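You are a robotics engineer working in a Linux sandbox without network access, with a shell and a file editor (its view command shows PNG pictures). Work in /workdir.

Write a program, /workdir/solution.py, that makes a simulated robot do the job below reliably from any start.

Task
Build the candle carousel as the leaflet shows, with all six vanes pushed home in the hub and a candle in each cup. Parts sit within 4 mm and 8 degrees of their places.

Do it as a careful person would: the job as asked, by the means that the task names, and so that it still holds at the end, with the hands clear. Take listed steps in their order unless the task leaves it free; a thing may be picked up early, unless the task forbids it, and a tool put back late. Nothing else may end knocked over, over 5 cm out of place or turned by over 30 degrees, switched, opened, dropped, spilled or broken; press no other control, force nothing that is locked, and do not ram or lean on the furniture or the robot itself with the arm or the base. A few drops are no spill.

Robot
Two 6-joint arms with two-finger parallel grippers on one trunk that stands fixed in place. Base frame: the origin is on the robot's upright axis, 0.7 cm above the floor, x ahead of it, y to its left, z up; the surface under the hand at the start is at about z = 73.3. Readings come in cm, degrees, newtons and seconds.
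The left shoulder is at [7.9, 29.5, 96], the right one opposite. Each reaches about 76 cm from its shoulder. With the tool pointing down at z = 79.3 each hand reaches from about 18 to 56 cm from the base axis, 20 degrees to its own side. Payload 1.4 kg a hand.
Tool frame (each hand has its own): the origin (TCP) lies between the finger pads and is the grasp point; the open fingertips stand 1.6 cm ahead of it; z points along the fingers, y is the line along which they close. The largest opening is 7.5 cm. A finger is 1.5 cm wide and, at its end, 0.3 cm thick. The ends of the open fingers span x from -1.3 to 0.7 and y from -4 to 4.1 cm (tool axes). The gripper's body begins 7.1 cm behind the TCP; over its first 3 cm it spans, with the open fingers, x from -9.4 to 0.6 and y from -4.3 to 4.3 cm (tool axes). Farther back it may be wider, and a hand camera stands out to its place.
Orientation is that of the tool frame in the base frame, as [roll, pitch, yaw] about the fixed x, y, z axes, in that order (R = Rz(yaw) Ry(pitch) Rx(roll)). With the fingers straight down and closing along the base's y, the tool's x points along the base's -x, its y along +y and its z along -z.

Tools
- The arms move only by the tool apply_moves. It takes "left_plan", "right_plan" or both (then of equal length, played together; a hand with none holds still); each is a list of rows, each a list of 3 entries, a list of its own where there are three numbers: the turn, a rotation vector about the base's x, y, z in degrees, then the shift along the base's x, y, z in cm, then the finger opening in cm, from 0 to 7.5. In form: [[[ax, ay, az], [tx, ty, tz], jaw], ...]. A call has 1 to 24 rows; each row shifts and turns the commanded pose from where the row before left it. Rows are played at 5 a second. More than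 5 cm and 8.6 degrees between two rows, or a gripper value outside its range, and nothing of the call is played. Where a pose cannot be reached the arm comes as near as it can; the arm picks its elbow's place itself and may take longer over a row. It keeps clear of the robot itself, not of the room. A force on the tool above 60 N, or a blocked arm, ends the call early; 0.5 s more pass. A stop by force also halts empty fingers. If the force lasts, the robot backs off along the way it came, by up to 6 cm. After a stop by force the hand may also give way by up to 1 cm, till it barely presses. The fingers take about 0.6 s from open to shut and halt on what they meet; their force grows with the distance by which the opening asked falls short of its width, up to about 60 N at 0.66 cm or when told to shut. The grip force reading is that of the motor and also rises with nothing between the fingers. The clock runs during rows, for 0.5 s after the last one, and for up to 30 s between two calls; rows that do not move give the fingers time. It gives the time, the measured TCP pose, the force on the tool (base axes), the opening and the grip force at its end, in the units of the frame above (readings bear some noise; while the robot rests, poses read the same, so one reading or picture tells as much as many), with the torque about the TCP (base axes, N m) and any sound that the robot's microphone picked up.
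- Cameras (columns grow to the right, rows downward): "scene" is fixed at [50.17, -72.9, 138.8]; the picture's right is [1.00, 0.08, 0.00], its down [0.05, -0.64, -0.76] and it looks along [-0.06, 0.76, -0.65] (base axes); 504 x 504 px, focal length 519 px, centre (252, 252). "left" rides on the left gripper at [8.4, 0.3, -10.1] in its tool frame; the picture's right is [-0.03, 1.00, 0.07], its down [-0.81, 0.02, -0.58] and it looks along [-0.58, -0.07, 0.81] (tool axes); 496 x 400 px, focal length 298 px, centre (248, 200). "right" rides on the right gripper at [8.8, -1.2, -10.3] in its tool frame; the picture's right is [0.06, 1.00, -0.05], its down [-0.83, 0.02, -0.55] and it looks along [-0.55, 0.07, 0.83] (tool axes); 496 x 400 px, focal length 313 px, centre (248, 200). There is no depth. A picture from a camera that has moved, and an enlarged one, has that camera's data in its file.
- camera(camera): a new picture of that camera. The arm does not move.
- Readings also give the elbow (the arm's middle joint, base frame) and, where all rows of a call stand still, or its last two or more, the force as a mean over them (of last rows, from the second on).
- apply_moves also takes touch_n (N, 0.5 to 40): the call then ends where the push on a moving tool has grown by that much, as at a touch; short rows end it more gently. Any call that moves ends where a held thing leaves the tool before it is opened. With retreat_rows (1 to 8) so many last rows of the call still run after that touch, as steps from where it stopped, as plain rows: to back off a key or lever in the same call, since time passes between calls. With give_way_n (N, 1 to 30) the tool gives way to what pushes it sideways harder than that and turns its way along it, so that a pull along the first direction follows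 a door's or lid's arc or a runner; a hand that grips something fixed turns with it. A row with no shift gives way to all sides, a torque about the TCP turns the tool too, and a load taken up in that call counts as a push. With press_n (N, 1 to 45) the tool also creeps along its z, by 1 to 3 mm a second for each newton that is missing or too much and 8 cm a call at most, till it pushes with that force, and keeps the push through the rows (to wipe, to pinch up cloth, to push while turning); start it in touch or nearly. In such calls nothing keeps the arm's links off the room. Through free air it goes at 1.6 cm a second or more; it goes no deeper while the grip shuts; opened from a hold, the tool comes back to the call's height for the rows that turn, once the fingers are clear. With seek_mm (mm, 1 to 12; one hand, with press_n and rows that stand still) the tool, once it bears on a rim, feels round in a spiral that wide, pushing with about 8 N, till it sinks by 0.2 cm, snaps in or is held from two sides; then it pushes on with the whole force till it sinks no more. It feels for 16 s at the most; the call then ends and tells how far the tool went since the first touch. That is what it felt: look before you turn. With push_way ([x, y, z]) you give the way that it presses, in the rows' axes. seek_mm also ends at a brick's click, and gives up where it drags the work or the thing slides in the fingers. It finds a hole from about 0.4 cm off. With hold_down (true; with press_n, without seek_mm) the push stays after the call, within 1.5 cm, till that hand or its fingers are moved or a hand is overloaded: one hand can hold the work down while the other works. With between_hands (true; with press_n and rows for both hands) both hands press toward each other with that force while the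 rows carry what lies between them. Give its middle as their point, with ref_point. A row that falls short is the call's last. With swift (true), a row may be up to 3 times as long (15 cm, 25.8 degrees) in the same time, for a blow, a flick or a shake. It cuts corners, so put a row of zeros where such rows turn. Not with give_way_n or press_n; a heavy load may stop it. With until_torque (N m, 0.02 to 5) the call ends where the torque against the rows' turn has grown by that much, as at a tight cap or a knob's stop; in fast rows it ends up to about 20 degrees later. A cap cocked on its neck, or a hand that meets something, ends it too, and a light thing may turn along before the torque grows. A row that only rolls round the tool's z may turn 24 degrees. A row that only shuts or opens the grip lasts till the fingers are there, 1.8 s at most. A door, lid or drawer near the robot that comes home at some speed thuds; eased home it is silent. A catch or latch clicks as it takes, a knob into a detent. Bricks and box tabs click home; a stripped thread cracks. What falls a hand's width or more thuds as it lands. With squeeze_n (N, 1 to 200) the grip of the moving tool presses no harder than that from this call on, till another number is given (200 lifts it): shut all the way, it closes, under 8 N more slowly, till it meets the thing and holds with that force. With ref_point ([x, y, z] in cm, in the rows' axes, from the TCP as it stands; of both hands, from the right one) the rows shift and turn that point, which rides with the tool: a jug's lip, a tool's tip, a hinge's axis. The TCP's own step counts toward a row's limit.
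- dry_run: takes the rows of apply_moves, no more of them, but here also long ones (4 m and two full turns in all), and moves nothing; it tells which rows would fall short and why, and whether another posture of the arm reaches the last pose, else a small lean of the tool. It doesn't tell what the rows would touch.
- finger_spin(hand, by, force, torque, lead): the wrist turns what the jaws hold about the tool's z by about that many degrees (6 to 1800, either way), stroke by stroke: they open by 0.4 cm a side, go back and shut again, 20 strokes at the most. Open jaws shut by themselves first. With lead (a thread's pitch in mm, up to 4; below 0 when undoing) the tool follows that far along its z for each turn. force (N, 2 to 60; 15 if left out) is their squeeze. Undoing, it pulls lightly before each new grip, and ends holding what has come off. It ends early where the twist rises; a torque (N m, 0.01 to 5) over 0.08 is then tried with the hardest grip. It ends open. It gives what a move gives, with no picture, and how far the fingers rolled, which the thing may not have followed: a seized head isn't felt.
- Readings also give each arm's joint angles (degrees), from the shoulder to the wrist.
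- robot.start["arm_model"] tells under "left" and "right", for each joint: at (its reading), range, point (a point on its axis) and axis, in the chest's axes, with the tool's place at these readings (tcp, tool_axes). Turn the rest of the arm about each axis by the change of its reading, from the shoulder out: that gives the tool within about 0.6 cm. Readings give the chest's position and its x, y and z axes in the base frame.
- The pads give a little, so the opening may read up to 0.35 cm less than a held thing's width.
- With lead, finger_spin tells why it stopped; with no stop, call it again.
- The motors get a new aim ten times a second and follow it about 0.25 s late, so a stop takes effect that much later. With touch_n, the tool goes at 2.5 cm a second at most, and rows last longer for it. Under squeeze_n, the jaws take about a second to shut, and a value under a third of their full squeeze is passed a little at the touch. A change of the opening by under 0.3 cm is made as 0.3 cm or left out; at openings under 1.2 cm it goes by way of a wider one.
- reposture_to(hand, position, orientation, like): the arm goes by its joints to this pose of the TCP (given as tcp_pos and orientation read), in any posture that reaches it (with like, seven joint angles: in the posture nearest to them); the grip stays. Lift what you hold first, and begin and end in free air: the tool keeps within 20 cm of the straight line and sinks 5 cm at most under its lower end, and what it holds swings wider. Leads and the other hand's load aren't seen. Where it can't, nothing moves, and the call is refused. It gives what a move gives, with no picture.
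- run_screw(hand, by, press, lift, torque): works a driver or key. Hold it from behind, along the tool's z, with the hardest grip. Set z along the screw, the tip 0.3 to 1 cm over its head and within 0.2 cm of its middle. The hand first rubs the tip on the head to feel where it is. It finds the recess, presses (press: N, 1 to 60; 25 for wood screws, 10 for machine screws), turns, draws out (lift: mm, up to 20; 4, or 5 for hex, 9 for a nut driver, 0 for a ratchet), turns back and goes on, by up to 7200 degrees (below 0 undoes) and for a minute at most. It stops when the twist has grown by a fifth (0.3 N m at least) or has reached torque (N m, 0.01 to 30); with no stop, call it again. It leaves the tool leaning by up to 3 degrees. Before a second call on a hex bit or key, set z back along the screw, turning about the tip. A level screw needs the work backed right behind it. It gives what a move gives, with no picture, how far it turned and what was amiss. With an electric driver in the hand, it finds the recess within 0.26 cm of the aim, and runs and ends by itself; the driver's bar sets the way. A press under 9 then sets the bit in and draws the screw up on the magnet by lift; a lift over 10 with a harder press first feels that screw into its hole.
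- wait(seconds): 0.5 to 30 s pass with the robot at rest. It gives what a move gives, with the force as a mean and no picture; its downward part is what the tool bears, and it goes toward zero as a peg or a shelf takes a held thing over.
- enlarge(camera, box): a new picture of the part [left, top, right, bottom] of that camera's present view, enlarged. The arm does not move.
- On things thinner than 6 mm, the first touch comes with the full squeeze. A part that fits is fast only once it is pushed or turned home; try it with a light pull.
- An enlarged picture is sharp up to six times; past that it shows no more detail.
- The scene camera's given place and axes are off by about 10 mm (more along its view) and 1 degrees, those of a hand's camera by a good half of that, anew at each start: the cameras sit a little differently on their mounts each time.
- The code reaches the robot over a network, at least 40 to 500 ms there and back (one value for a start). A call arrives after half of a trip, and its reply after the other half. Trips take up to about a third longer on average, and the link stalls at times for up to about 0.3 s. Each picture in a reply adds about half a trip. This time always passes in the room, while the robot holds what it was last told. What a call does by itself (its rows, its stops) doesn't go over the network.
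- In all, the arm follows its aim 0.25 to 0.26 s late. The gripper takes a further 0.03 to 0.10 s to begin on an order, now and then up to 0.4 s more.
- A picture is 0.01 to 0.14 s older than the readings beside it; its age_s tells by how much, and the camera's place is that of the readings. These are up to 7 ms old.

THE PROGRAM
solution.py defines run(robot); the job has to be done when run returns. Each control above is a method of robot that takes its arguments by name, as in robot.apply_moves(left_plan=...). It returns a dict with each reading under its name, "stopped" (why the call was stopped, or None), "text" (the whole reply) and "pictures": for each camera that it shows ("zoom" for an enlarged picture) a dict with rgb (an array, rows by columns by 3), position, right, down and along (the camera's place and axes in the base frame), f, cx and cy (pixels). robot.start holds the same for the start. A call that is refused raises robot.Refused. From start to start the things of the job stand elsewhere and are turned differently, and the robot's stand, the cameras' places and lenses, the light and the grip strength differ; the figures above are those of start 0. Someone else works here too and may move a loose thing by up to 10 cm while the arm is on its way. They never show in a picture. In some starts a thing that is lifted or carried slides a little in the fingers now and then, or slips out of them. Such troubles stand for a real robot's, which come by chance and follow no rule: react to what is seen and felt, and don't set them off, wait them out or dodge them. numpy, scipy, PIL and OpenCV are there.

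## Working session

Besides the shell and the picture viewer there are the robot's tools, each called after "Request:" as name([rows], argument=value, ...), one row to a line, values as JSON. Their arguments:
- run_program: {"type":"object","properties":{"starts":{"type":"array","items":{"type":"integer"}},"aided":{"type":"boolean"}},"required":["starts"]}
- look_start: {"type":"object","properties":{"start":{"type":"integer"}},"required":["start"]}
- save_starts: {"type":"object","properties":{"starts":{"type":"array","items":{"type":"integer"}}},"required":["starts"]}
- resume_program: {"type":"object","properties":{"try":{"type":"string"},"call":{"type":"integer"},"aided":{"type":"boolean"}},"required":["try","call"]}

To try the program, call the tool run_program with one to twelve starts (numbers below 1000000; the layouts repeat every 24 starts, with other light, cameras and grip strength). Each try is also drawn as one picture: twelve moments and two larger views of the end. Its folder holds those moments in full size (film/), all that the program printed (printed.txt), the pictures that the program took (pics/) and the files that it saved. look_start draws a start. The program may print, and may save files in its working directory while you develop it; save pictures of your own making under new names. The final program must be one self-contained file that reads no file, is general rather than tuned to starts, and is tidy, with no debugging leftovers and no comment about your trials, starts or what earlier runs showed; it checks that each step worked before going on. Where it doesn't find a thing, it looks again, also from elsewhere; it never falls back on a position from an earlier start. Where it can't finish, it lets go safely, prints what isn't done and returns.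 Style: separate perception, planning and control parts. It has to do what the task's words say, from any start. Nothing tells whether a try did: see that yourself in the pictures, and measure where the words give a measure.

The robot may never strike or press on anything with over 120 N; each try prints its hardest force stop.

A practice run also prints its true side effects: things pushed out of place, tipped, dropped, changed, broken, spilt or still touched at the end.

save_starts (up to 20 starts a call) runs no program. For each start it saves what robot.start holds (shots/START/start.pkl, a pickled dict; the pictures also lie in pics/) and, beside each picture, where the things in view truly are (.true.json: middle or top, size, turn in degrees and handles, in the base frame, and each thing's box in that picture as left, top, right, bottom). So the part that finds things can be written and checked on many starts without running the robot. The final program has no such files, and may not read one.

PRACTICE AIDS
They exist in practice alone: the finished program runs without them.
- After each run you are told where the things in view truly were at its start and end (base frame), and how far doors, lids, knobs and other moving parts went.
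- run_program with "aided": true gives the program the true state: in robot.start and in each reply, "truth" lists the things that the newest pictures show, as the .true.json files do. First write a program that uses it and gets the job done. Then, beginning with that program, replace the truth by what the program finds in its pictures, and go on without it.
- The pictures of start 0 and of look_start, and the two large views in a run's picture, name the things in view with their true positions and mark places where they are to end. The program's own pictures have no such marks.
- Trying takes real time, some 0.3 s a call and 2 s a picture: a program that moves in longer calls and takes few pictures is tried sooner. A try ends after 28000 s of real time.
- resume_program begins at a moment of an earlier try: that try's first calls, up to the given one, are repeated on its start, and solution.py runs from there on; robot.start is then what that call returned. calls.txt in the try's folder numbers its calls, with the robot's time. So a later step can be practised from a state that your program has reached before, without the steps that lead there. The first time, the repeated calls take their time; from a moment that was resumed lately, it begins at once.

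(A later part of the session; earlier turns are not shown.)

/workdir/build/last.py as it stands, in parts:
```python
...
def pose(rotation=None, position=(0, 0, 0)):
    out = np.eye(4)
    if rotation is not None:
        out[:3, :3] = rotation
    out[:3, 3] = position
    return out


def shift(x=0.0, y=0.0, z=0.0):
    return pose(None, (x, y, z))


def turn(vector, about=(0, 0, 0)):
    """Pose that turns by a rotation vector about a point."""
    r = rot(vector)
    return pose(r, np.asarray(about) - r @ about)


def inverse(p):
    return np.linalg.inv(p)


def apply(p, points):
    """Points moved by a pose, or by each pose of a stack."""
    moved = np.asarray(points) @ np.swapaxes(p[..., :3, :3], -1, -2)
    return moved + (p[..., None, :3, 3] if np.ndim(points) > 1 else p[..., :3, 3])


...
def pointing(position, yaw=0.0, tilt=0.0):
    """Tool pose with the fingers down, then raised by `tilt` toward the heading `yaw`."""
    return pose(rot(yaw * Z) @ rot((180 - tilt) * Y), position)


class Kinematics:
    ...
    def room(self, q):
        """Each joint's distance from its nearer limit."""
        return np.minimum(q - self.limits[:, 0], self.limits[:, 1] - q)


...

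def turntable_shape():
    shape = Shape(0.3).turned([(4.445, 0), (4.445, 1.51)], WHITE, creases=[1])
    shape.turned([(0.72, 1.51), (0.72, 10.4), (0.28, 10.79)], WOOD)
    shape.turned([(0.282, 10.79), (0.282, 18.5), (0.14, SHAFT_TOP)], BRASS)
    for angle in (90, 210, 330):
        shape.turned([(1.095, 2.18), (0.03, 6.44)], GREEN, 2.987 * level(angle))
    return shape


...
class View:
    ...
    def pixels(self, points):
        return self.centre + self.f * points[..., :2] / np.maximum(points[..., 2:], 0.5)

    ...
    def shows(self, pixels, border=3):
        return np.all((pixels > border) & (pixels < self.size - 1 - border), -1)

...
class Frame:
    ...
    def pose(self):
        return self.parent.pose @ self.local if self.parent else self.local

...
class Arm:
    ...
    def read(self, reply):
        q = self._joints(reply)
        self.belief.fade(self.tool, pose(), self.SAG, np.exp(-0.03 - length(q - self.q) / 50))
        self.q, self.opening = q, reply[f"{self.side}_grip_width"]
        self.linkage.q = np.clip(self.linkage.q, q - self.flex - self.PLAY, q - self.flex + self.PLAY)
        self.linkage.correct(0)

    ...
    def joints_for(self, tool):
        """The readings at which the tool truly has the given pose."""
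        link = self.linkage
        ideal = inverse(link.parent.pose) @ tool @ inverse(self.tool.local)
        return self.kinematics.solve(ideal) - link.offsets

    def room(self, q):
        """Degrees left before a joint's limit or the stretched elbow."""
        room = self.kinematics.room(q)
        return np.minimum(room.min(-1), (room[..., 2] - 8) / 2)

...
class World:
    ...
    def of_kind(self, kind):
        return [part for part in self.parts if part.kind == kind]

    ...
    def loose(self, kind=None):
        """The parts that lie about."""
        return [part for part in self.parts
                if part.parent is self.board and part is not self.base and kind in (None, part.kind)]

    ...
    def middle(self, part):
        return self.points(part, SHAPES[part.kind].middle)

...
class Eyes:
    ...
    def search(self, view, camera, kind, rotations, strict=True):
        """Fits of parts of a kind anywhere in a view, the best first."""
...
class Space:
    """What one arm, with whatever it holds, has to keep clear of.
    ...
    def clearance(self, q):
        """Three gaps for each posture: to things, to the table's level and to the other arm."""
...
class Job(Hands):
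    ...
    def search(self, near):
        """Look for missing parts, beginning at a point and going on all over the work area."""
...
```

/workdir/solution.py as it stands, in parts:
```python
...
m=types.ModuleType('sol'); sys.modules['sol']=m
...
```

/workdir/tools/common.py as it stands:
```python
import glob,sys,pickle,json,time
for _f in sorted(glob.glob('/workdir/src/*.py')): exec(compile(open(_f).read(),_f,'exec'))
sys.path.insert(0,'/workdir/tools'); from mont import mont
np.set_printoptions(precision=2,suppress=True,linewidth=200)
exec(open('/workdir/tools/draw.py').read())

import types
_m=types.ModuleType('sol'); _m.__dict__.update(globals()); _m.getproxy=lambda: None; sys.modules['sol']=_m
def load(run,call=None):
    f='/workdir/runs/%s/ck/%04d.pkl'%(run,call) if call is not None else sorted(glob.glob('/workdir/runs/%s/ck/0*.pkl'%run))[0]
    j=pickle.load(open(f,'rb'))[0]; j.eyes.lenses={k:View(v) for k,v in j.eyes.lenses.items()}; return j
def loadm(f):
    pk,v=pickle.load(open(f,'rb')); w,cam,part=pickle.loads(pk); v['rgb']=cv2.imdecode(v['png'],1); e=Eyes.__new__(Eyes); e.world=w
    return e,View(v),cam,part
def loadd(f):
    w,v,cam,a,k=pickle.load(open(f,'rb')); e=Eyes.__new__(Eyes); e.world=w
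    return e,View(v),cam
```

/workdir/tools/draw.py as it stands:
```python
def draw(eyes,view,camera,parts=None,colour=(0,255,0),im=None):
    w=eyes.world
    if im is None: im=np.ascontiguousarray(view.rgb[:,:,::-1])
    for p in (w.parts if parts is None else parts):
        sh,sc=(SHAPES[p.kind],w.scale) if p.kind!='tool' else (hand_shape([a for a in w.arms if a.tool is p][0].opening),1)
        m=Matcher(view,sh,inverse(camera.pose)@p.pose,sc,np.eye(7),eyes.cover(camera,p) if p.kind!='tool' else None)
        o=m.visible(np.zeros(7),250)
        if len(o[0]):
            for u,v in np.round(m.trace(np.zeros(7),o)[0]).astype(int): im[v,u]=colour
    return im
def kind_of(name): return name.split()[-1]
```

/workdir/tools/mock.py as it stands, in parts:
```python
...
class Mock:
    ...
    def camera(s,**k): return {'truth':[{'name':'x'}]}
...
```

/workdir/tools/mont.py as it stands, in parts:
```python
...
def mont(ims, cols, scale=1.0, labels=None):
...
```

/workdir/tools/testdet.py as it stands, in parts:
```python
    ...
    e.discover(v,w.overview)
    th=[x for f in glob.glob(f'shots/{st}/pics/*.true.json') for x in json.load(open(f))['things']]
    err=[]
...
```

View /tmp/m.png

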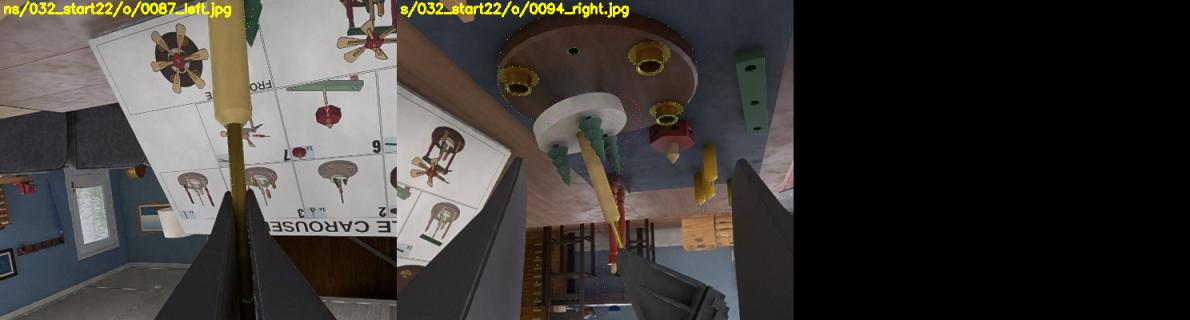

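```bash
cd /workdir; ls runs/032_start18/ck | grep disc | tr '\n' ' '; cat > /tmp/t.py <<'E'
exec(open('/workdir/tools/common.py').read())
ims=[]
for f in sorted(glob.glob('runs/032_start18/ck/disc*.pkl')):
    e,V,cam=loadd(f); w=e.world
    if not w.base: continue
    P=np.array([[59.0,41.5,82.2],[59,36,82.2]]); px=V.pixels(apply(inverse(cam.pose),P))
    if not V.shows(px).any(): continue
    fits=e.search(V,cam,'post',LOOKS['post'].usual,False)
    hsv=cv2.cvtColor(V.rgb.astype(np.float32),cv2.COLOR_RGB2HSV)
    print(f[-8:],cam.kind,[(round(float(x.quality),2),round(float(x.wholeness),2),x.support,apply(cam.pose@x.relative,(0,0,8)).round()) for x in fits[:2]],[hsv[int(y),int(x)] for x,y in px[V.shows(px)]])
    if len(ims)<3:
        c=px.mean(0).astype(int); x0,y0=np.clip(c-(130,150),0,V.size-(260,300)); ims.append(np.ascontiguousarray(V.rgb[y0:y0+300,x0:x0+260,::-1]))
cv2.imwrite('/tmp/m.png',mont(ims,3,1.4))
E
timeout 400 python /tmp/t.py
```

```text
disc0022.pkl disc0073.pkl disc0082.pkl disc0091.pkl disc0100.pkl disc0109.pkl disc0113.pkl disc0117.pkl disc0126.pkl disc0135.pkl disc0142.pkl disc0146.pkl disc0150.pkl disc0155.pkl disc0158.pkl 0073.pkl scene [(0.63, 0.64, 186, array([60., 36., 82.])), (0.46, 0.37, 162, array([45., 21., 82.]))] [array([ 17.07,   0.78, 158.  ], dtype=float32), array([ 15.12,   0.78, 157.  ], dtype=float32)]
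0091.pkl right [(0.22, 0.16, 141, array([43.,  9., 82.]))] [array([100.  ,   0.18,  50.  ], dtype=float32), array([68.57,  0.14, 49.  ], dtype=float32)]
0100.pkl left [(0.4, 0.38, 98, array([57., 35., 83.])), (0.3, 0.31, 163, array([46., 20., 82.]))] [array([ 17.36,   0.77, 158.  ], dtype=float32), array([ 16.73,   0.7 , 148.  ], dtype=float32)]
0109.pkl right [(0.16, 0.11, 137, array([41., 16., 81.]))] [array([94.29,  0.14, 50.  ], dtype=float32), array([105.  ,   0.05,  75.  ], dtype=float32)]
0113.pkl scene [(0.64, 0.65, 184, array([59., 36., 82.])), (0.47, 0.38, 160, array([45., 21., 82.]))] [array([ 17.07,   0.81, 151.  ], dtype=float32), array([ 16.72,   0.78, 156.  ], dtype=float32)]
0126.pkl left [(0.23, 0.24, 190, array([43., 20., 82.])), (0.21, 0.24, 194, array([43., 23., 82.]))] [array([90.  ,  0.06, 63.  ], dtype=float32), array([ 17.06,   0.75, 145.  ], dtype=float32)]
0142.pkl left [(0.28, 0.23, 157, array([57., 37., 82.])), (0.22, 0.14, 63, array([45., 26., 82.]))] [array([ 16.15,   0.78, 134.  ], dtype=float32), array([ 16.5 ,   0.78, 154.  ], dtype=float32)]
0146.pkl scene [(0.66, 0.65, 185, array([59., 36., 82.])), (0.48, 0.39, 161, array([45., 21., 82.]))] [array([ 17.07,   0.82, 142.  ], dtype=float32), array([ 15.93,   0.79, 143.  ], dtype=float32)]
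0150.pkl left [] [array([130.  ,   0.08,  77.  ], dtype=float32), array([ 16.36,   0.76, 131.  ], dtype=float32)]
```

View /tmp/m.png

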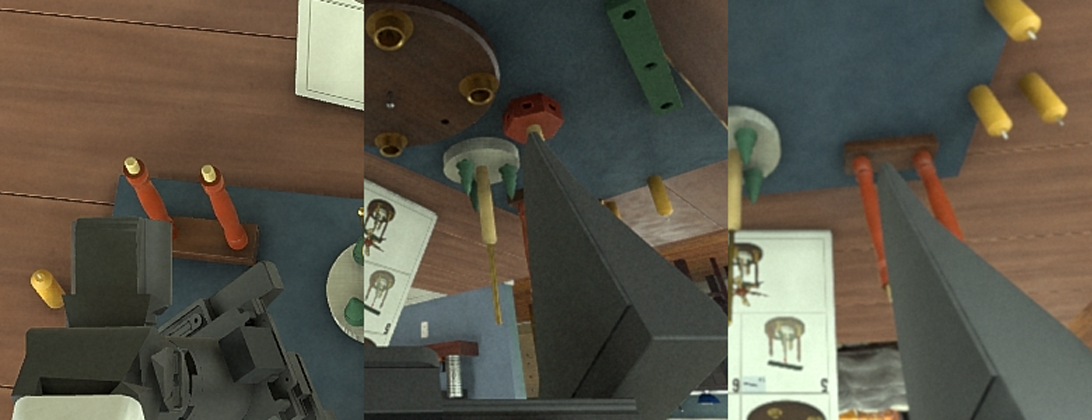

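```bash
cd /workdir; cat > tools/hues.py <<'E'
import json,glob,numpy as np,cv2,collections
R=collections.defaultdict(list)
for f in glob.glob('shots/*/pics/*.true.json'):
    d=json.load(open(f)); d=d if isinstance(d,list) else d.get('things',d)
    im=cv2.imread(f.replace('.true.json','.png'))[:,:,::-1].astype(np.float32); hsv=cv2.cvtColor(cv2.GaussianBlur(im,(0,0),.7),cv2.COLOR_RGB2HSV)
    for x in d:
        k=x['name'].split()[-1]; l,t,r,b=x['box']
        if k not in('post','hub','candle','vane','bridge','turntable') or min(l,t)<2 or r>im.shape[1]-3 or b>im.shape[0]-3: continue
        c=hsv[t:b+1,l:r+1].reshape(-1,3) if k in('hub',) else hsv[(t+b)//2-1:(t+b)//2+2,(l+r)//2-1:(l+r)//2+2].reshape(-1,3)
        c=c.copy(); c[:,0]=(c[:,0]+90)%360-90
        if k=='hub': c=c[(c[:,1]>.5)&(c[:,0]<28)]
        if k=='vane': c=c[c[:,2]>=c[:,2].max()-10]
        if len(c)<3 or (k!='hub' and c[:,0].std()>4): continue
        R[k].append((*np.median(c,0),int(f.split('/')[1])))
for k,v in R.items():
    v=np.array(v); print(k,len(v),'hue',np.percentile(v[:,0],[0,1,3,10,50,90,97,99,100]).round(),'sat',np.percentile(v[:,1],[0,1,3,10,50,90,97,100]).round(2))
v=np.array(R['post']); print(sorted((int(s)%24,int(s),int(np.median(v[v[:,3]==s,0]))) for s in set(v[:,3])))
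E
python tools/hues.py
```

```text
Traceback (most recent call last):
  File "/workdir/tools/hues.py", line 7, in <module>
    k=x['name'].split()[-1]; l,t,r,b=x['box']
                                     ~^^^^^^^
KeyError: 'box'
```

```bash
cd /workdir; sed -i "s/x\['box'\]/x.get('box',(0,0,0,0))/" tools/hues.py; python tools/hues.py
```

```text
turntable 61 hue [ 24.  24.  26.  29.  38.  49.  93. 198. 222.] sat [0.09 0.1  0.11 0.2  0.42 0.49 0.54 0.76]
post 132 hue [-10. -10.  -8.  -5.   6.  13.  15.  16.  17.] sat [0.43 0.45 0.57 0.63 0.71 0.83 0.87 0.88]
bridge 66 hue [ 98. 102. 105. 108. 119. 130. 135. 139. 143.] sat [0.22 0.24 0.26 0.29 0.37 0.49 0.52 0.71]
hub 85 hue [-11. -10.  -8.  -5.   7.  13.  14.  15.  15.] sat [0.56 0.57 0.57 0.6  0.67 0.78 0.83 0.85]
vane 416 hue [ 9. 24. 25. 30. 38. 45. 48. 50. 54.] sat [0.06 0.12 0.27 0.33 0.45 0.54 0.59 0.68]
candle 310 hue [28. 31. 32. 33. 40. 47. 49. 53. 60.] sat [0.49 0.55 0.59 0.63 0.73 0.84 0.88 0.91]
[(0, 0, 3), (0, 24, 6), (0, 48, 5), (1, 1, 12), (1, 25, 12), (2, 2, 7), (2, 26, 8), (3, 3, 9), (3, 27, -3), (4, 4, 8), (4, 28, 4), (4, 52, 3), (5, 5, -8), (5, 29, 15), (6, 6, 11), (7, 7, -9), (8, 8, 11), (8, 32, 13), (9, 9, 0), (10, 10, -2), (11, 11, 9), (11, 35, 2), (11, 59, -5), (11, 83, 14), (11, 107, 1), (11, 131, -3), (12, 12, -4), (13, 13, 8), (14, 14, 5), (15, 15, 1), (16, 16, -4), (16, 1000, 8), (17, 17, 14), (17, 1001, 1), (18, 18, 16), (18, 1002, 7), (19, 19, 4), (19, 1003, 0), (20, 20, 6), (20, 1004, -2), (21, 21, 9), (21, 1005, -6), (22, 22, 9), (23, 23, -3)]
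```

```bash
cd /workdir; cat > /tmp/t.py <<'E'
exec(open('/workdir/tools/common.py').read())
for run in ('032_start20','032_start23'):
    n=int(sorted(glob.glob('runs/%s/ck/0*.pkl'%run))[-1][-8:-4]); j=load(run,n); w=j.world; part=w.loose('candle')[0]; arm=w.arms[0]
    print(run,n,w.middle(part),[w.middle(p) for p in w.of_kind('post')],arm.linkage.offsets,arm.camera.local[:3,3])
    sp=Space(w,arm,3.0,None); rng=np.random.default_rng(0)
    for maxlean in (0,10,25):
        P=np.c_[rng.uniform(-180,180,15000),rng.uniform(-70,70,15000),rng.uniform(-maxlean,maxlean,15000),rng.choice([3.3,4.2],15000)]
        T=np.array([shift(*part.pose[:3,3]+h*Z)@turn(y*Z)@turn(l*X)@pointing(0,0,t)@shift(0.1,0,-1.1) for y,t,l,h in P])
        q=arm.joints_for(T); room=arm.room(q); ok=room>0
        c=np.zeros(len(T)); c[ok]=sp.clearance(q[ok])[:,0]; ok&=c>0.1
        up=np.zeros(len(T)); 
        if ok.any(): up[ok]=np.min([sp.clearance(arm.joints_for(shift(z=z)@T[ok]))[:,0] for z in (2.5,5,9)],0)
        for i in np.argsort(-np.minimum(c,room/6))[:3]: print(' lean',maxlean,P[i].round(1),'clear %.2f up %.2f room %.1f'%(c[i],up[i],room[i]),q[i].round())
E
timeout 400 python /tmp/t.py
```

```text
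032_start20 326 [61.15 40.84 78.06] [array([56.68, 35.25, 84.37]), array([56.32, 41.19, 84.45])] [-0.59  0.85 -0.46 -1.6   0.4   0.31] [ 7.29  0.16 -8.52]
 lean 0 [120.7 -57.9   0.    4.2] clear 0.33 up 0.22 room 2.8 [ 29.  87.  27.  64. -58. -94.]
 lean 0 [121.  -58.6   0.    4.2] clear 0.32 up 0.22 room 3.9 [ 29.  86.  30.  62. -59. -94.]
 lean 0 [121.4 -60.1   0.    4.2] clear 0.32 up 0.22 room 5.2 [ 29.  86.  32.  59. -61. -95.]
 lean 10 [126.2 -54.1   8.8   4.2] clear 0.25 up 0.16 room 6.7 [  29.   82.   35.   62.  -55. -104.]
 lean 10 [ 5.5 18.8  8.7  4.2] clear 0.25 up -0.67 room 1.3 [ 9. 75. 24. 63.  7.  5.]
 lean 10 [118.5 -52.5  -2.9   4.2] clear 0.25 up -0.18 room 1.2 [ 29.  87.  24.  67. -53. -91.]
 lean 25 [-47.9  61.1 -17.3   4.2] clear 0.22 up -0.40 room 4.9 [ 26.  79.  31.  57. -62.  54.]
 lean 25 [119.6 -54.3  -5.1   3.3] clear 0.21 up 0.09 room 8.1 [ 29.  82.  38.  55. -55. -92.]
 lean 25 [119.5 -55.8  -4.9   3.3] clear 0.18 up 0.15 room 6.9 [ 29.  84.  35.  56. -56. -92.]
032_start23 305 [38.53 13.38 77.16] [array([51.65, 38.24, 84.21]), array([51.73, 44.26, 84.08])] [ 0.16  0.4  -0.12  1.18 -1.7  -0.22] [  9.18   0.44 -10.56]
 lean 0 [-140.3  -42.4    0.     4.2] clear 0.39 up 1.32 room 24.6 [-51.  39. 118.  22.  44.  89.]
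 lean 0 [-140.6  -43.1    0.     4.2] clear 0.39 up 1.31 room 24.5 [-51.  39. 118.  22.  45.  89.]
 lean 0 [-140.8  -43.2    0.     4.2] clear 0.39 up 1.31 room 24.4 [-52.  39. 118.  21.  45.  90.]
 lean 10 [-142.8  -42.     1.     4.2] clear 0.38 up 1.32 room 22.8 [-51.  37. 121.  17.  44.  93.]
 lean 10 [-137.9  -27.2   -0.8    4.2] clear 0.37 up 1.33 room 25.2 [-46.  34. 115.  29.  29.  93.]
 lean 10 [-140.7  -12.8    0.4    4.2] clear 0.37 up 1.34 room 16.1 [-39.  29. 116.  31.  14. 102.]
 lean 25 [-139.2  -20.8    0.6    4.2] clear 0.37 up 1.33 room 21.0 [-43.  31. 117.  28.  22.  97.]
 lean 25 [43.6 -4.1  3.   4.2] clear 0.36 up 1.29 room 35.7 [-20.  39.  96.  49.  -1. -63.]
 lean 25 [-139.8  -18.7    0.2    4.2] clear 0.36 up 1.33 room 19.6 [-42.  30. 117.  29.  20.  98.]
```

```bash
cd /workdir && wc -l src/*.py && cat src/a_geom.py src/b_shapes.py src/c_kit.py
```

```text
   197 src/a_geom.py
   134 src/b_shapes.py
   132 src/c_kit.py
    86 src/d_view.py
   140 src/e_fit.py
   107 src/f_belief.py
   152 src/g_world.py
   318 src/h_eyes.py
   135 src/i_plan.py
   379 src/i_tasks.py
   133 src/j_drive.py
   637 src/k_job.py
  2550 total
import heapq
import itertools
from contextlib import suppress
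from dataclasses import dataclass, replace
from functools import cache, cached_property, lru_cache, partial

import cv2
import numpy as np
from scipy.linalg import block_diag
from scipy.sparse.csgraph import dijkstra
from scipy.spatial import ConvexHull, cKDTree
from scipy.spatial.transform import Rotation

# ----------------------------------------------------------------------------------------
# Geometry. Lengths are in cm and angles in degrees; a pose is a 4 x 4 matrix.
# ----------------------------------------------------------------------------------------

X, Y, Z = np.eye(3)


def unit(v):
    v = np.asarray(v, float)
    return v / np.maximum(np.linalg.norm(v, axis=-1, keepdims=True), 1e-12)


def length(v):
    return np.linalg.norm(v, axis=-1)


def wrap(angle, period=360.0):
    return (angle + period / 2) % period - period / 2


def skew(v):
    return np.array([[0, -v[2], v[1]], [v[2], 0, -v[0]], [-v[1], v[0], 0]])


def rot(vector):
    """Rotation matrix of a rotation vector."""
    vector = np.radians(vector)
    angle = max(np.sqrt(vector @ vector), 1e-9)
    k = skew(vector / angle)
    return np.eye(3) + np.sin(angle) * k + (1 - np.cos(angle)) * k @ k


def rotvec(matrix):
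    return Rotation.from_matrix(matrix[..., :3, :3]).as_rotvec(degrees=True)


def pose(rotation=None, position=(0, 0, 0)):
    out = np.eye(4)
    if rotation is not None:
        out[:3, :3] = rotation
    out[:3, 3] = position
    return out


def shift(x=0.0, y=0.0, z=0.0):
    return pose(None, (x, y, z))


def turn(vector, about=(0, 0, 0)):
    """Pose that turns by a rotation vector about a point."""
    r = rot(vector)
    return pose(r, np.asarray(about) - r @ about)


def inverse(p):
    return np.linalg.inv(p)


def apply(p, points):
    """Points moved by a pose, or by each pose of a stack."""
    moved = np.asarray(points) @ np.swapaxes(p[..., :3, :3], -1, -2)
    return moved + (p[..., None, :3, 3] if np.ndim(points) > 1 else p[..., :3, 3])


def heading(v):
    return np.degrees(np.arctan2(v[..., 1], v[..., 0]))


def level(angle):
    """Level unit vector with the given heading."""
    a = np.radians(angle)
    return np.stack([np.cos(a), np.sin(a), np.zeros_like(a)], -1)


def angle_between(a, b):
    return np.degrees(np.arccos(np.clip(np.sum(unit(a) * unit(b), -1), -1, 1)))


def nudge(p, step):
    """Shift a pose by step[:3] and turn it about its own origin by step[3:], in outer axes."""
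    return pose(rot(step[3:]) @ p[:3, :3], p[:3, 3] + step[:3])


def gap(a, b):
    """The nudge that takes pose a to pose b."""
    return np.r_[b[:3, 3] - a[:3, 3], rotvec(b[:3, :3] @ a[:3, :3].T)]


def between(a, b, share):
    return nudge(a, gap(a, b) * share)


def spun_like(p, other):
    """A pose turned about its own z to agree with a similar one."""
    return p @ turn(rotvec(inverse(p) @ other) * Z)


def carry(arm, axes=np.eye(3)):
    """Matrix that restates a nudge for a point at the given arm, and then in other axes."""
    return np.block([[axes, -axes @ np.radians(skew(arm))], [np.zeros((3, 3)), axes]])


def pointing(position, yaw=0.0, tilt=0.0):
    """Tool pose with the fingers down, then raised by `tilt` toward the heading `yaw`."""
    return pose(rot(yaw * Z) @ rot((180 - tilt) * Y), position)


class Kinematics:
    """Closed-form kinematics of one arm. Joints: pan, shoulder, elbow, pitch, roll, spin."""

    def __init__(self, model, chest):
        points, axes = np.array(model["point"]), np.array(model["axis"])
        at, limits = np.array(model["at"]), np.array(model["range"])
        wrist = points[5] + axes[5] * ((points[6] - points[5]) @ axes[5])
        forearm = points[4] - points[3]
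        outward = np.cross(axes[1], Z)
        self.shoulder = np.r_[points[0, :2], points[1, 2]] + chest
        self.offset = (points[1] - points[0]) @ outward
        self.upper = length(points[3] - points[1])
        self.fore = length(forearm)
        self.link = length(wrist - points[4])
        self.bend = at[1] + at[3] - np.degrees(np.arctan2(forearm @ outward, forearm[2]))
        self.wrist_in_tool = np.array(model["tool_axes"]) @ (wrist - model["tcp"])
        self.limits = np.array([[-110, 110], limits[1], [self.bend, limits[3, 1]], limits[4],
                                limits[5] - 90, limits[6]])

    def chain(self, q):
        """Shoulder, elbow, forearm's root, pitch joint, wrist and its motor, and the tool's pose."""
        q = np.radians(np.asarray(q, float))[..., None]
        out = np.cos(q[..., 0, :]) * X + np.sin(q[..., 0, :]) * Y
        side = np.cross(Z, out)

        def along(angle):
            return np.sin(angle) * out + np.cos(angle) * Z

        shoulder = self.shoulder + self.offset * out
        elbow = shoulder + self.upper * along(q[..., 1, :])
        pitch = elbow + self.fore * along(q[..., 1, :] + q[..., 2, :] - np.radians(self.bend))
        root = pitch - self.fore * np.cos(np.radians(self.bend)) * along(q[..., 1:3, :].sum(-2))
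        link = along(q[..., 1:4, :].sum(-2))
        wrist = pitch + self.link * link
        z = np.cos(q[..., 4, :]) * link + np.sin(q[..., 4, :]) * side
        neutral = np.cross(side, link)
        x = np.cos(q[..., 5, :]) * neutral + np.sin(q[..., 5, :]) * np.cross(z, neutral)
        tool = np.zeros(z.shape[:-1] + (4, 4))
        tool[..., :3, :3] = np.stack([x, np.cross(z, x), z], -1)
        tool[..., :3, 3] = wrist - tool[..., :3, :3] @ self.wrist_in_tool
        tool[..., 3, 3] = 1
        return shoulder, elbow, root, pitch, wrist, wrist - 6.5 * neutral, tool

    def forward(self, q):
        return self.chain(q)[-1]

    def jacobian(self, q, point=(0, 0, 0)):
        """The nudge of a point of the tool for one degree of each joint."""
        here, *others = self.forward(q + np.vstack([np.zeros(6), 0.01 * np.eye(6)])) @ shift(*point)
        return np.array([gap(here, other) for other in others]).T / 0.01

    def solve(self, tool):
        """Joint angles for tool poses; out of reach, the elbow comes out beyond its limit."""
        x, z = tool[..., :3, 0], tool[..., :3, 2]
        wrist = tool[..., :3, 3] + tool[..., :3, :3] @ self.wrist_in_tool - self.shoulder
        pan = heading(wrist)
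        out, side = level(pan), level(pan + 90)
        link_angle = np.arctan2(-np.sum(z * out, -1), -z[..., 2]) + np.pi
        link = np.sin(link_angle)[..., None] * out + np.cos(link_angle)[..., None] * Z
        neutral = np.cross(side, link)
        spin = np.arctan2(np.sum(x * np.cross(z, neutral), -1), np.sum(x * neutral, -1))
        reach = np.sum(wrist * out, -1) - self.offset - self.link * np.sin(link_angle)
        rise = wrist[..., 2] - self.link * np.cos(link_angle)
        cosine = (reach**2 + rise**2 - self.upper**2 - self.fore**2) / (2 * self.upper * self.fore)
        elbow = np.arccos(np.clip(cosine, -1, 1)) - np.sqrt(2 * np.maximum(cosine - 1, 0))
        shoulder = np.arctan2(reach, rise) - np.arctan2(
            self.fore * np.sin(elbow), self.upper + self.fore * np.cos(elbow))
        elbow = elbow + np.radians(self.bend)
        roll = np.arcsin(np.clip(np.sum(z * side, -1), -1, 1))
        return np.degrees(np.stack(
            [np.radians(pan), shoulder, elbow, link_angle - shoulder - elbow, roll, spin], -1))

    def room(self, q):
        """Each joint's distance from its nearer limit."""
        return np.minimum(q - self.limits[:, 0], self.limits[:, 1] - q)


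# ----------------------------------------------------------------------------------------
# Models: the shapes of the kit's parts and of the hand.
# ----------------------------------------------------------------------------------------

PLAIN, WOOD, WAX, RED, GREEN, WHITE, BRASS, BROWN, GREY = range(9)


def spaced(a, b, step):
    """Evenly spaced points between two points, the ends left out."""
    a, b = np.asarray(a, float), np.asarray(b, float)
    n = max(1, int(round(length(b - a) / step)))
    return a + (b - a) * ((np.arange(n) + 0.5) / n)[:, None]


def block(*values):
    return np.array(list(itertools.product(*values)), float)


def thinned(points, step):
    return points[np.unique(np.round(points / step), axis=0, return_index=True)[1]]


class Shape:
    """A union of convex solids, with the edges that a camera can see on it."""

    def __init__(self, step=0.25):
        self.step = step
        self.edges = np.zeros((0, 14))  # point, direction, two face normals, crease flag, paint
        self.flanks = np.zeros((0, 7))  # axis point, radius, normal (radial, axial), paint
        self.planes = np.zeros((0, 4))
        self.firsts = []
        self.triangles = []
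        self.corners = np.zeros((0, 3))
        self.middle, self.radius = np.zeros(3), 0.0

    def _add_edges(self, points, *rest):
        columns = [np.broadcast_to(c, (len(points), np.shape(c)[-1])) for c in rest]
        self.edges = np.vstack([self.edges, np.hstack([points] + columns)])

    def solid(self, corners):
        """Add a convex solid that hides and obstructs, but has no edges to be matched."""
        hull = ConvexHull(corners)
        self.firsts.append(len(self.planes))
        self.planes = np.vstack([self.planes, np.unique(hull.equations.round(5), axis=0)])
        self.triangles += list(hull.points[hull.simplices])
        self.corners = np.vstack([self.corners, hull.points[hull.vertices]])
        self.middle = (self.corners.min(0) + self.corners.max(0)) / 2
        self.radius = length(self.corners - self.middle).max()
        return self

    def faceted(self, corners, paint, creases=True):
        hull = ConvexHull(corners)
        for a, others in enumerate(hull.neighbors):
            for b in others[others > a]:
                na, nb = hull.equations[a, :3], hull.equations[b, :3]
                if na @ nb < 0.999:
                    p, q = hull.points[np.intersect1d(hull.simplices[a], hull.simplices[b])]
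                    self._add_edges(spaced(p, q, self.step), unit(q - p), na, nb,
                                    [creases and na @ nb < 0.3], [paint])
        return self.solid(corners)

    def turned(self, profile, paint, at=(0, 0, 0), creases=()):
        """Add a body of revolution; the profile lists (radius, height) from the bottom up."""
        profile = np.array([(0, profile[0][1]), *profile, (0, profile[-1][1])], float)
        normals = unit(np.diff(profile, axis=0))[:, ::-1] * (1, -1)
        for i, (r, z) in enumerate(profile[1:-1]):
            count = max(8, int(2 * np.pi * r / self.step))
            out = level(np.arange(count) * 360 / count)
            na, nb = (n[0] * out + n[1] * Z for n in normals[i:i + 2])
            self._add_edges(at + r * out + z * Z, np.cross(Z, out), na, nb, [i in creases], [paint])
        ring = level(np.arange(0, 360, 15 if profile[:, 0].max() > 3 else 36))
        for a, b, normal in zip(profile, profile[1:], normals):
            if normal[0] > 0.1:
                self.solid(np.vstack([at + r * ring + z * Z for r, z in (a, b)]))
                rows = [[*(at + z * Z), r, *normal, paint] for r, z in spaced(a, b, self.step)]
                self.flanks = np.vstack([self.flanks, rows])
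        return self

    def mark(self, line, *normals, paint=PLAIN):
        """Add a visible line on one face, such as the rim of a hole, or between two faces."""
        for p, q in zip(line, line[1:]):
            self._add_edges(spaced(p, q, self.step), unit(q - p), normals[0], normals[-1],
                            [True], [paint])
        return self

    def hole(self, at, radius):
        return self.mark(at + radius * level(np.arange(0, 361, 20)), Z)

    @cached_property
    def cloud(self):
        """Points all over the surface."""
        points = [self.corners]
        for triangle in self.triangles:
            n = int(length(triangle - triangle[[1, 2, 0]]).max() / 0.4) + 1
            a, b = np.triu_indices(n + 1)
            points.append(np.c_[a, b - a, n - b] @ triangle / n)
        return thinned(np.vstack(points), 0.4)

    def outline(self, eye):
        """Visible edge points, their directions, outward normals (0 at creases) and paints."""
        e = self.edges
        sight = unit(eye - e[:, :3])
        a, b = np.sum(sight * e[:, 6:9], 1), np.sum(sight * e[:, 9:12], 1)
        rim = a * b < 0
        keep = rim | ((np.minimum(a, b) > 0.15) & (e[:, 12] > 0))
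        found = [np.c_[e[:, :6], (e[:, 6:9] + e[:, 9:12]) * rim[:, None], e[:, 13]][keep]]
        f = self.flanks
        sight = eye - f[:, :3]
        cosine = (f[:, 3] - f[:, 5] / f[:, 4] * sight[:, 2]) / (length(sight[:, :2]) + 1e-9)
        seen = np.abs(cosine) < 0.98
        f, azimuth, spread = f[seen], heading(sight[seen]), np.degrees(np.arccos(cosine[seen]))
        for out in (level(azimuth + spread), level(azimuth - spread)):
            found.append(np.c_[f[:, :3] + f[:, 3:4] * out, f[:, 4:5] * Z - f[:, 5:6] * out,
                               f[:, 4:5] * out + f[:, 5:6] * Z, f[:, 6]])
        found = np.vstack(found)
        found = found[~self.hides(found[:, :3], eye)]
        return found[:, :3], found[:, 3:6], found[:, 6:9], found[:, 9].astype(int)

    def hides(self, points, eye, grow=-0.015):
        """Which points have this shape between them and the eye."""
        start = points + 0.25 * unit(eye - points)
        a = (start @ self.planes[:, :3].T + self.planes[:, 3] - grow).astype(np.float32)
        slope = (self.planes @ np.r_[eye, 1] - grow).astype(np.float32) - a + np.float32(1e-7)
        share = -a / slope
        enter = np.maximum.reduceat(np.where(slope < 0, share, 0), self.firsts, axis=1)
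        leave = np.minimum.reduceat(np.where(slope > 0, share, 1), self.firsts, axis=1)
        return (np.maximum(enter, 0) < np.minimum(leave, 1)).any(1)

    def distance(self, points):
        """A lower bound on the distance of points from the shape, negative inside it."""
        outside = points @ self.planes[:, :3].T + self.planes[:, 3]
        return np.maximum.reduceat(outside, self.firsts, axis=-1).min(-1)


# The kit at unit size. Every part's z is up as it is built in; a vane's x runs from its tenon.
PLATE_TOP, PIN_TOP, CUP_TOP, CUP_FLOOR = 1.72, 3.3, 3.07, 1.97
CUPS = block((-5.01, 5.01), (-5.98, 5.98), (0,))
POST_SPACING = 6.935
POST_SHOULDERS, POST_TOP = (1.26, 14.75), 16.05
TURNTABLE_REST, SHAFT_TOP = 2.04, 18.66
BRIDGE_THICKNESS = 1.15
HUB_FLAT, HUB_THICKNESS, HUB_BORE = 2.5, 2.26, 2.11
TENON = 1.225
BOARD_THICKNESS = 0.85


def board_shape():
    """The board with its post holder and vane rests, the table, and room for the leaflet."""
    shape = Shape(1.5).faceted(block((-40.44, 40.44), (-17.8, 12.05), (-BOARD_THICKNESS, 0)), PLAIN)
    shape.step = 0.6
    shape.faceted(block((-36.59, -27.92), (5.26, 8.34), (0, 1.55)), BROWN, creases=False)
    for at in block((17.13, 31.1), (-11.49, -2.83, 5.82), (0,)):
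        shape.faceted(at + block((-2.8, 2.8), (-0.41, 0.41), (0, 1.37)), BROWN, creases=False)
    table = block((-150, 150), (-150, 150), (-20, -BOARD_THICKNESS))
    leaflet = np.vstack([block((-31, 24), (18, 45), (4,)), block((-31, 24), (28,), (26,))])
    return shape.solid(table).solid(leaflet)


def base_shape():
    shape = Shape(1.0).turned([(9.61, 0), (9.61, 1.5), (9.4, PLATE_TOP)], BROWN)
    shape.step = 0.3
    shape.turned([(0.29, PLATE_TOP), (0.29, 3.15), (0.15, PIN_TOP)], PLAIN)
    for cup in CUPS:
        shape.turned([(1.74, 1.92), (1.74, 1.97), (1.138, 1.97), (1.138, CUP_TOP)], BRASS, cup, [3])
        shape.hole(cup + (CUP_TOP - 0.08) * Z, 0.882)
    for x in (-POST_SPACING, POST_SPACING):
        shape.hole((x, 0, PLATE_TOP - 0.07), 0.44)
    return shape


def turntable_shape():
    shape = Shape(0.3).turned([(4.445, 0), (4.445, 1.51)], WHITE, creases=[1])
    shape.turned([(0.72, 1.51), (0.72, 10.4), (0.28, 10.79)], WOOD)
    shape.turned([(0.282, 10.79), (0.282, 18.5), (0.14, SHAFT_TOP)], BRASS)
    for angle in (90, 210, 330):
        shape.turned([(1.095, 2.18), (0.03, 6.44)], GREEN, 2.987 * level(angle))
    return shape


def candle_shape():
    return Shape(0.15).turned([(0.77, 0), (0.87, 0.1), (0.87, 4.79), (0.42, 5.25)], WAX)


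def post_shape():
    low, high = POST_SHOULDERS
    shape = Shape(0.25).turned(
        [(0.82, low), (0.82, 2.41), (0.605, 2.78), (0.79, 3.25), (0.615, 3.61), (0.806, 7.93),
         (0.65, 12.41), (0.81, 12.95), (0.64, 13.4), (0.82, 13.9), (0.82, high)], RED)
    shape.step = 0.15
    shape.turned([(0.32, 0), (0.44, 0.12), (0.44, low)], WOOD)
    return shape.turned([(0.44, high), (0.44, POST_TOP - 0.12), (0.32, POST_TOP)], WOOD)


def bridge_shape():
    shape = Shape().faceted(block((-8.28, 8.28), (-1.245, 1.245), (0, BRIDGE_THICKNESS)), GREEN)
    for x in (-POST_SPACING, POST_SPACING):
        shape.hole((x, 0, BRIDGE_THICKNESS - 0.08), 0.453)
    return shape.hole((0, 0, BRIDGE_THICKNESS - 0.13), 0.341)


def hub_shape():
    ring = level(np.arange(30, 360, 60)) * HUB_FLAT / np.cos(np.pi / 6)
    shape = Shape(0.15).faceted(np.vstack([ring, ring + HUB_THICKNESS * Z]), RED)
    shape.turned([(0.683, HUB_THICKNESS), (0.683, 3.43), (0.783, 3.83), (0.24, 4.66)], WOOD)
    socket = block((HUB_FLAT - 0.08,), (-0.427, 0.427), (-0.295, 0.295))[[0, 1, 3, 2, 0]]
    for angle in range(0, 360, 60):
        shape.mark((socket + HUB_THICKNESS / 2 * Z) @ rot(angle * Z).T, level(angle))
    return shape


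def vane_shape():
    shape = Shape(0.2).faceted(np.vstack([block((0,), (-0.32, 0.32), (-0.2, 0.2)), block(
        (0.12, TENON), (-0.42, 0.42), (-0.295, 0.295))]), WOOD)
    shape.faceted(block((TENON, 7.51), (-0.53, 0.53), (-0.46, 0.46)), WOOD)
    blade = np.vstack([block((x,), (-w, w), (-0.06, 0.06))
                       for x, w in ((4.08, 1.08), (10.275, 2.135), (11.24, 1.165))])
    return shape.faceted(blade @ rot(27 * X).T, WOOD, creases=False)


SHAPES = {"board": board_shape(), "base": base_shape(), "turntable": turntable_shape(),
          "candle": candle_shape(), "post": post_shape(), "bridge": bridge_shape(),
          "hub": hub_shape(), "vane": vane_shape()}


# A finger in the tool's frame: for each z, the x of its back edge and the y of its two faces.
FINGER = np.array([(-6.1, -7.7, 0.36, 2.38), (-5.0, -6.63, 0.31, 2.35), (-1.0, -3.06, 0.12, 0.74),
                   (1.55, -0.58, 0.0, 0.31), (1.68, -0.4, 0.0, 0.25)])
FINGER_FRONT = 0.61


def finger_edges(opening, side):
    """A finger's inner back, inner front and outer front edges, from the root to the tip."""
    z, back, inner, outer = FINGER.T
    front = np.full(len(z), FINGER_FRONT)
    return [np.c_[x, side * (y + opening / 2), z]
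            for x, y in ((back, inner), (0.49 - 0.025 * z, inner), (front, outer))]


@lru_cache(64)
def hand_shape(opening):
    shape = Shape(0.2).solid(block((-9.4, 0.9), (-6, 6), (-17, -5.9)))
    for side in (1, -1):
        back, front, outer = finger_edges(opening, side)
        for rows in (slice(0, 3), slice(2, 5)):
            shape.solid(np.vstack([back[rows], front[rows], outer[rows]]))
        shape.mark(back, -side * Y, side * Y - X, paint=GREY)
        shape.mark(outer, X, side * Y - X, paint=GREY).mark(front[1:3], X, -side * Y)
        shape.mark(np.array([back[-1], front[-1], outer[-1]]), X, Z, paint=GREY)
    return shape


@lru_cache(64)
def hand_balls(opening):
    """Balls (centre and radius) that stand for the gripper when clearances are checked."""
    balls = []
    for side, z in itertools.product((1, -1), (1.6, 1.1, 0.5, -0.2, -1, -2, -3, -4, -5)):
        back, inner, outer = (np.interp(z, FINGER[:, 0], column) for column in FINGER.T[1:])
        radius = (outer - inner) / 2
        count = int((FINGER_FRONT - back) / (0.4 + radius)) + 2
        balls += [(x, side * (opening / 2 + inner + radius), z, radius)
                  for x in np.linspace(back + radius, FINGER_FRONT - radius, count)]
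    balls += [(*at, 1.7) for at in block((-8, -5.6, -3.2, -0.8), (-3.3, -1.1, 1.1, 3.3), (-7.9,))]
    balls += [(-4.4, 0, z, 3.8) for z in (-11, -14, -17)]
    return np.array(balls)
```

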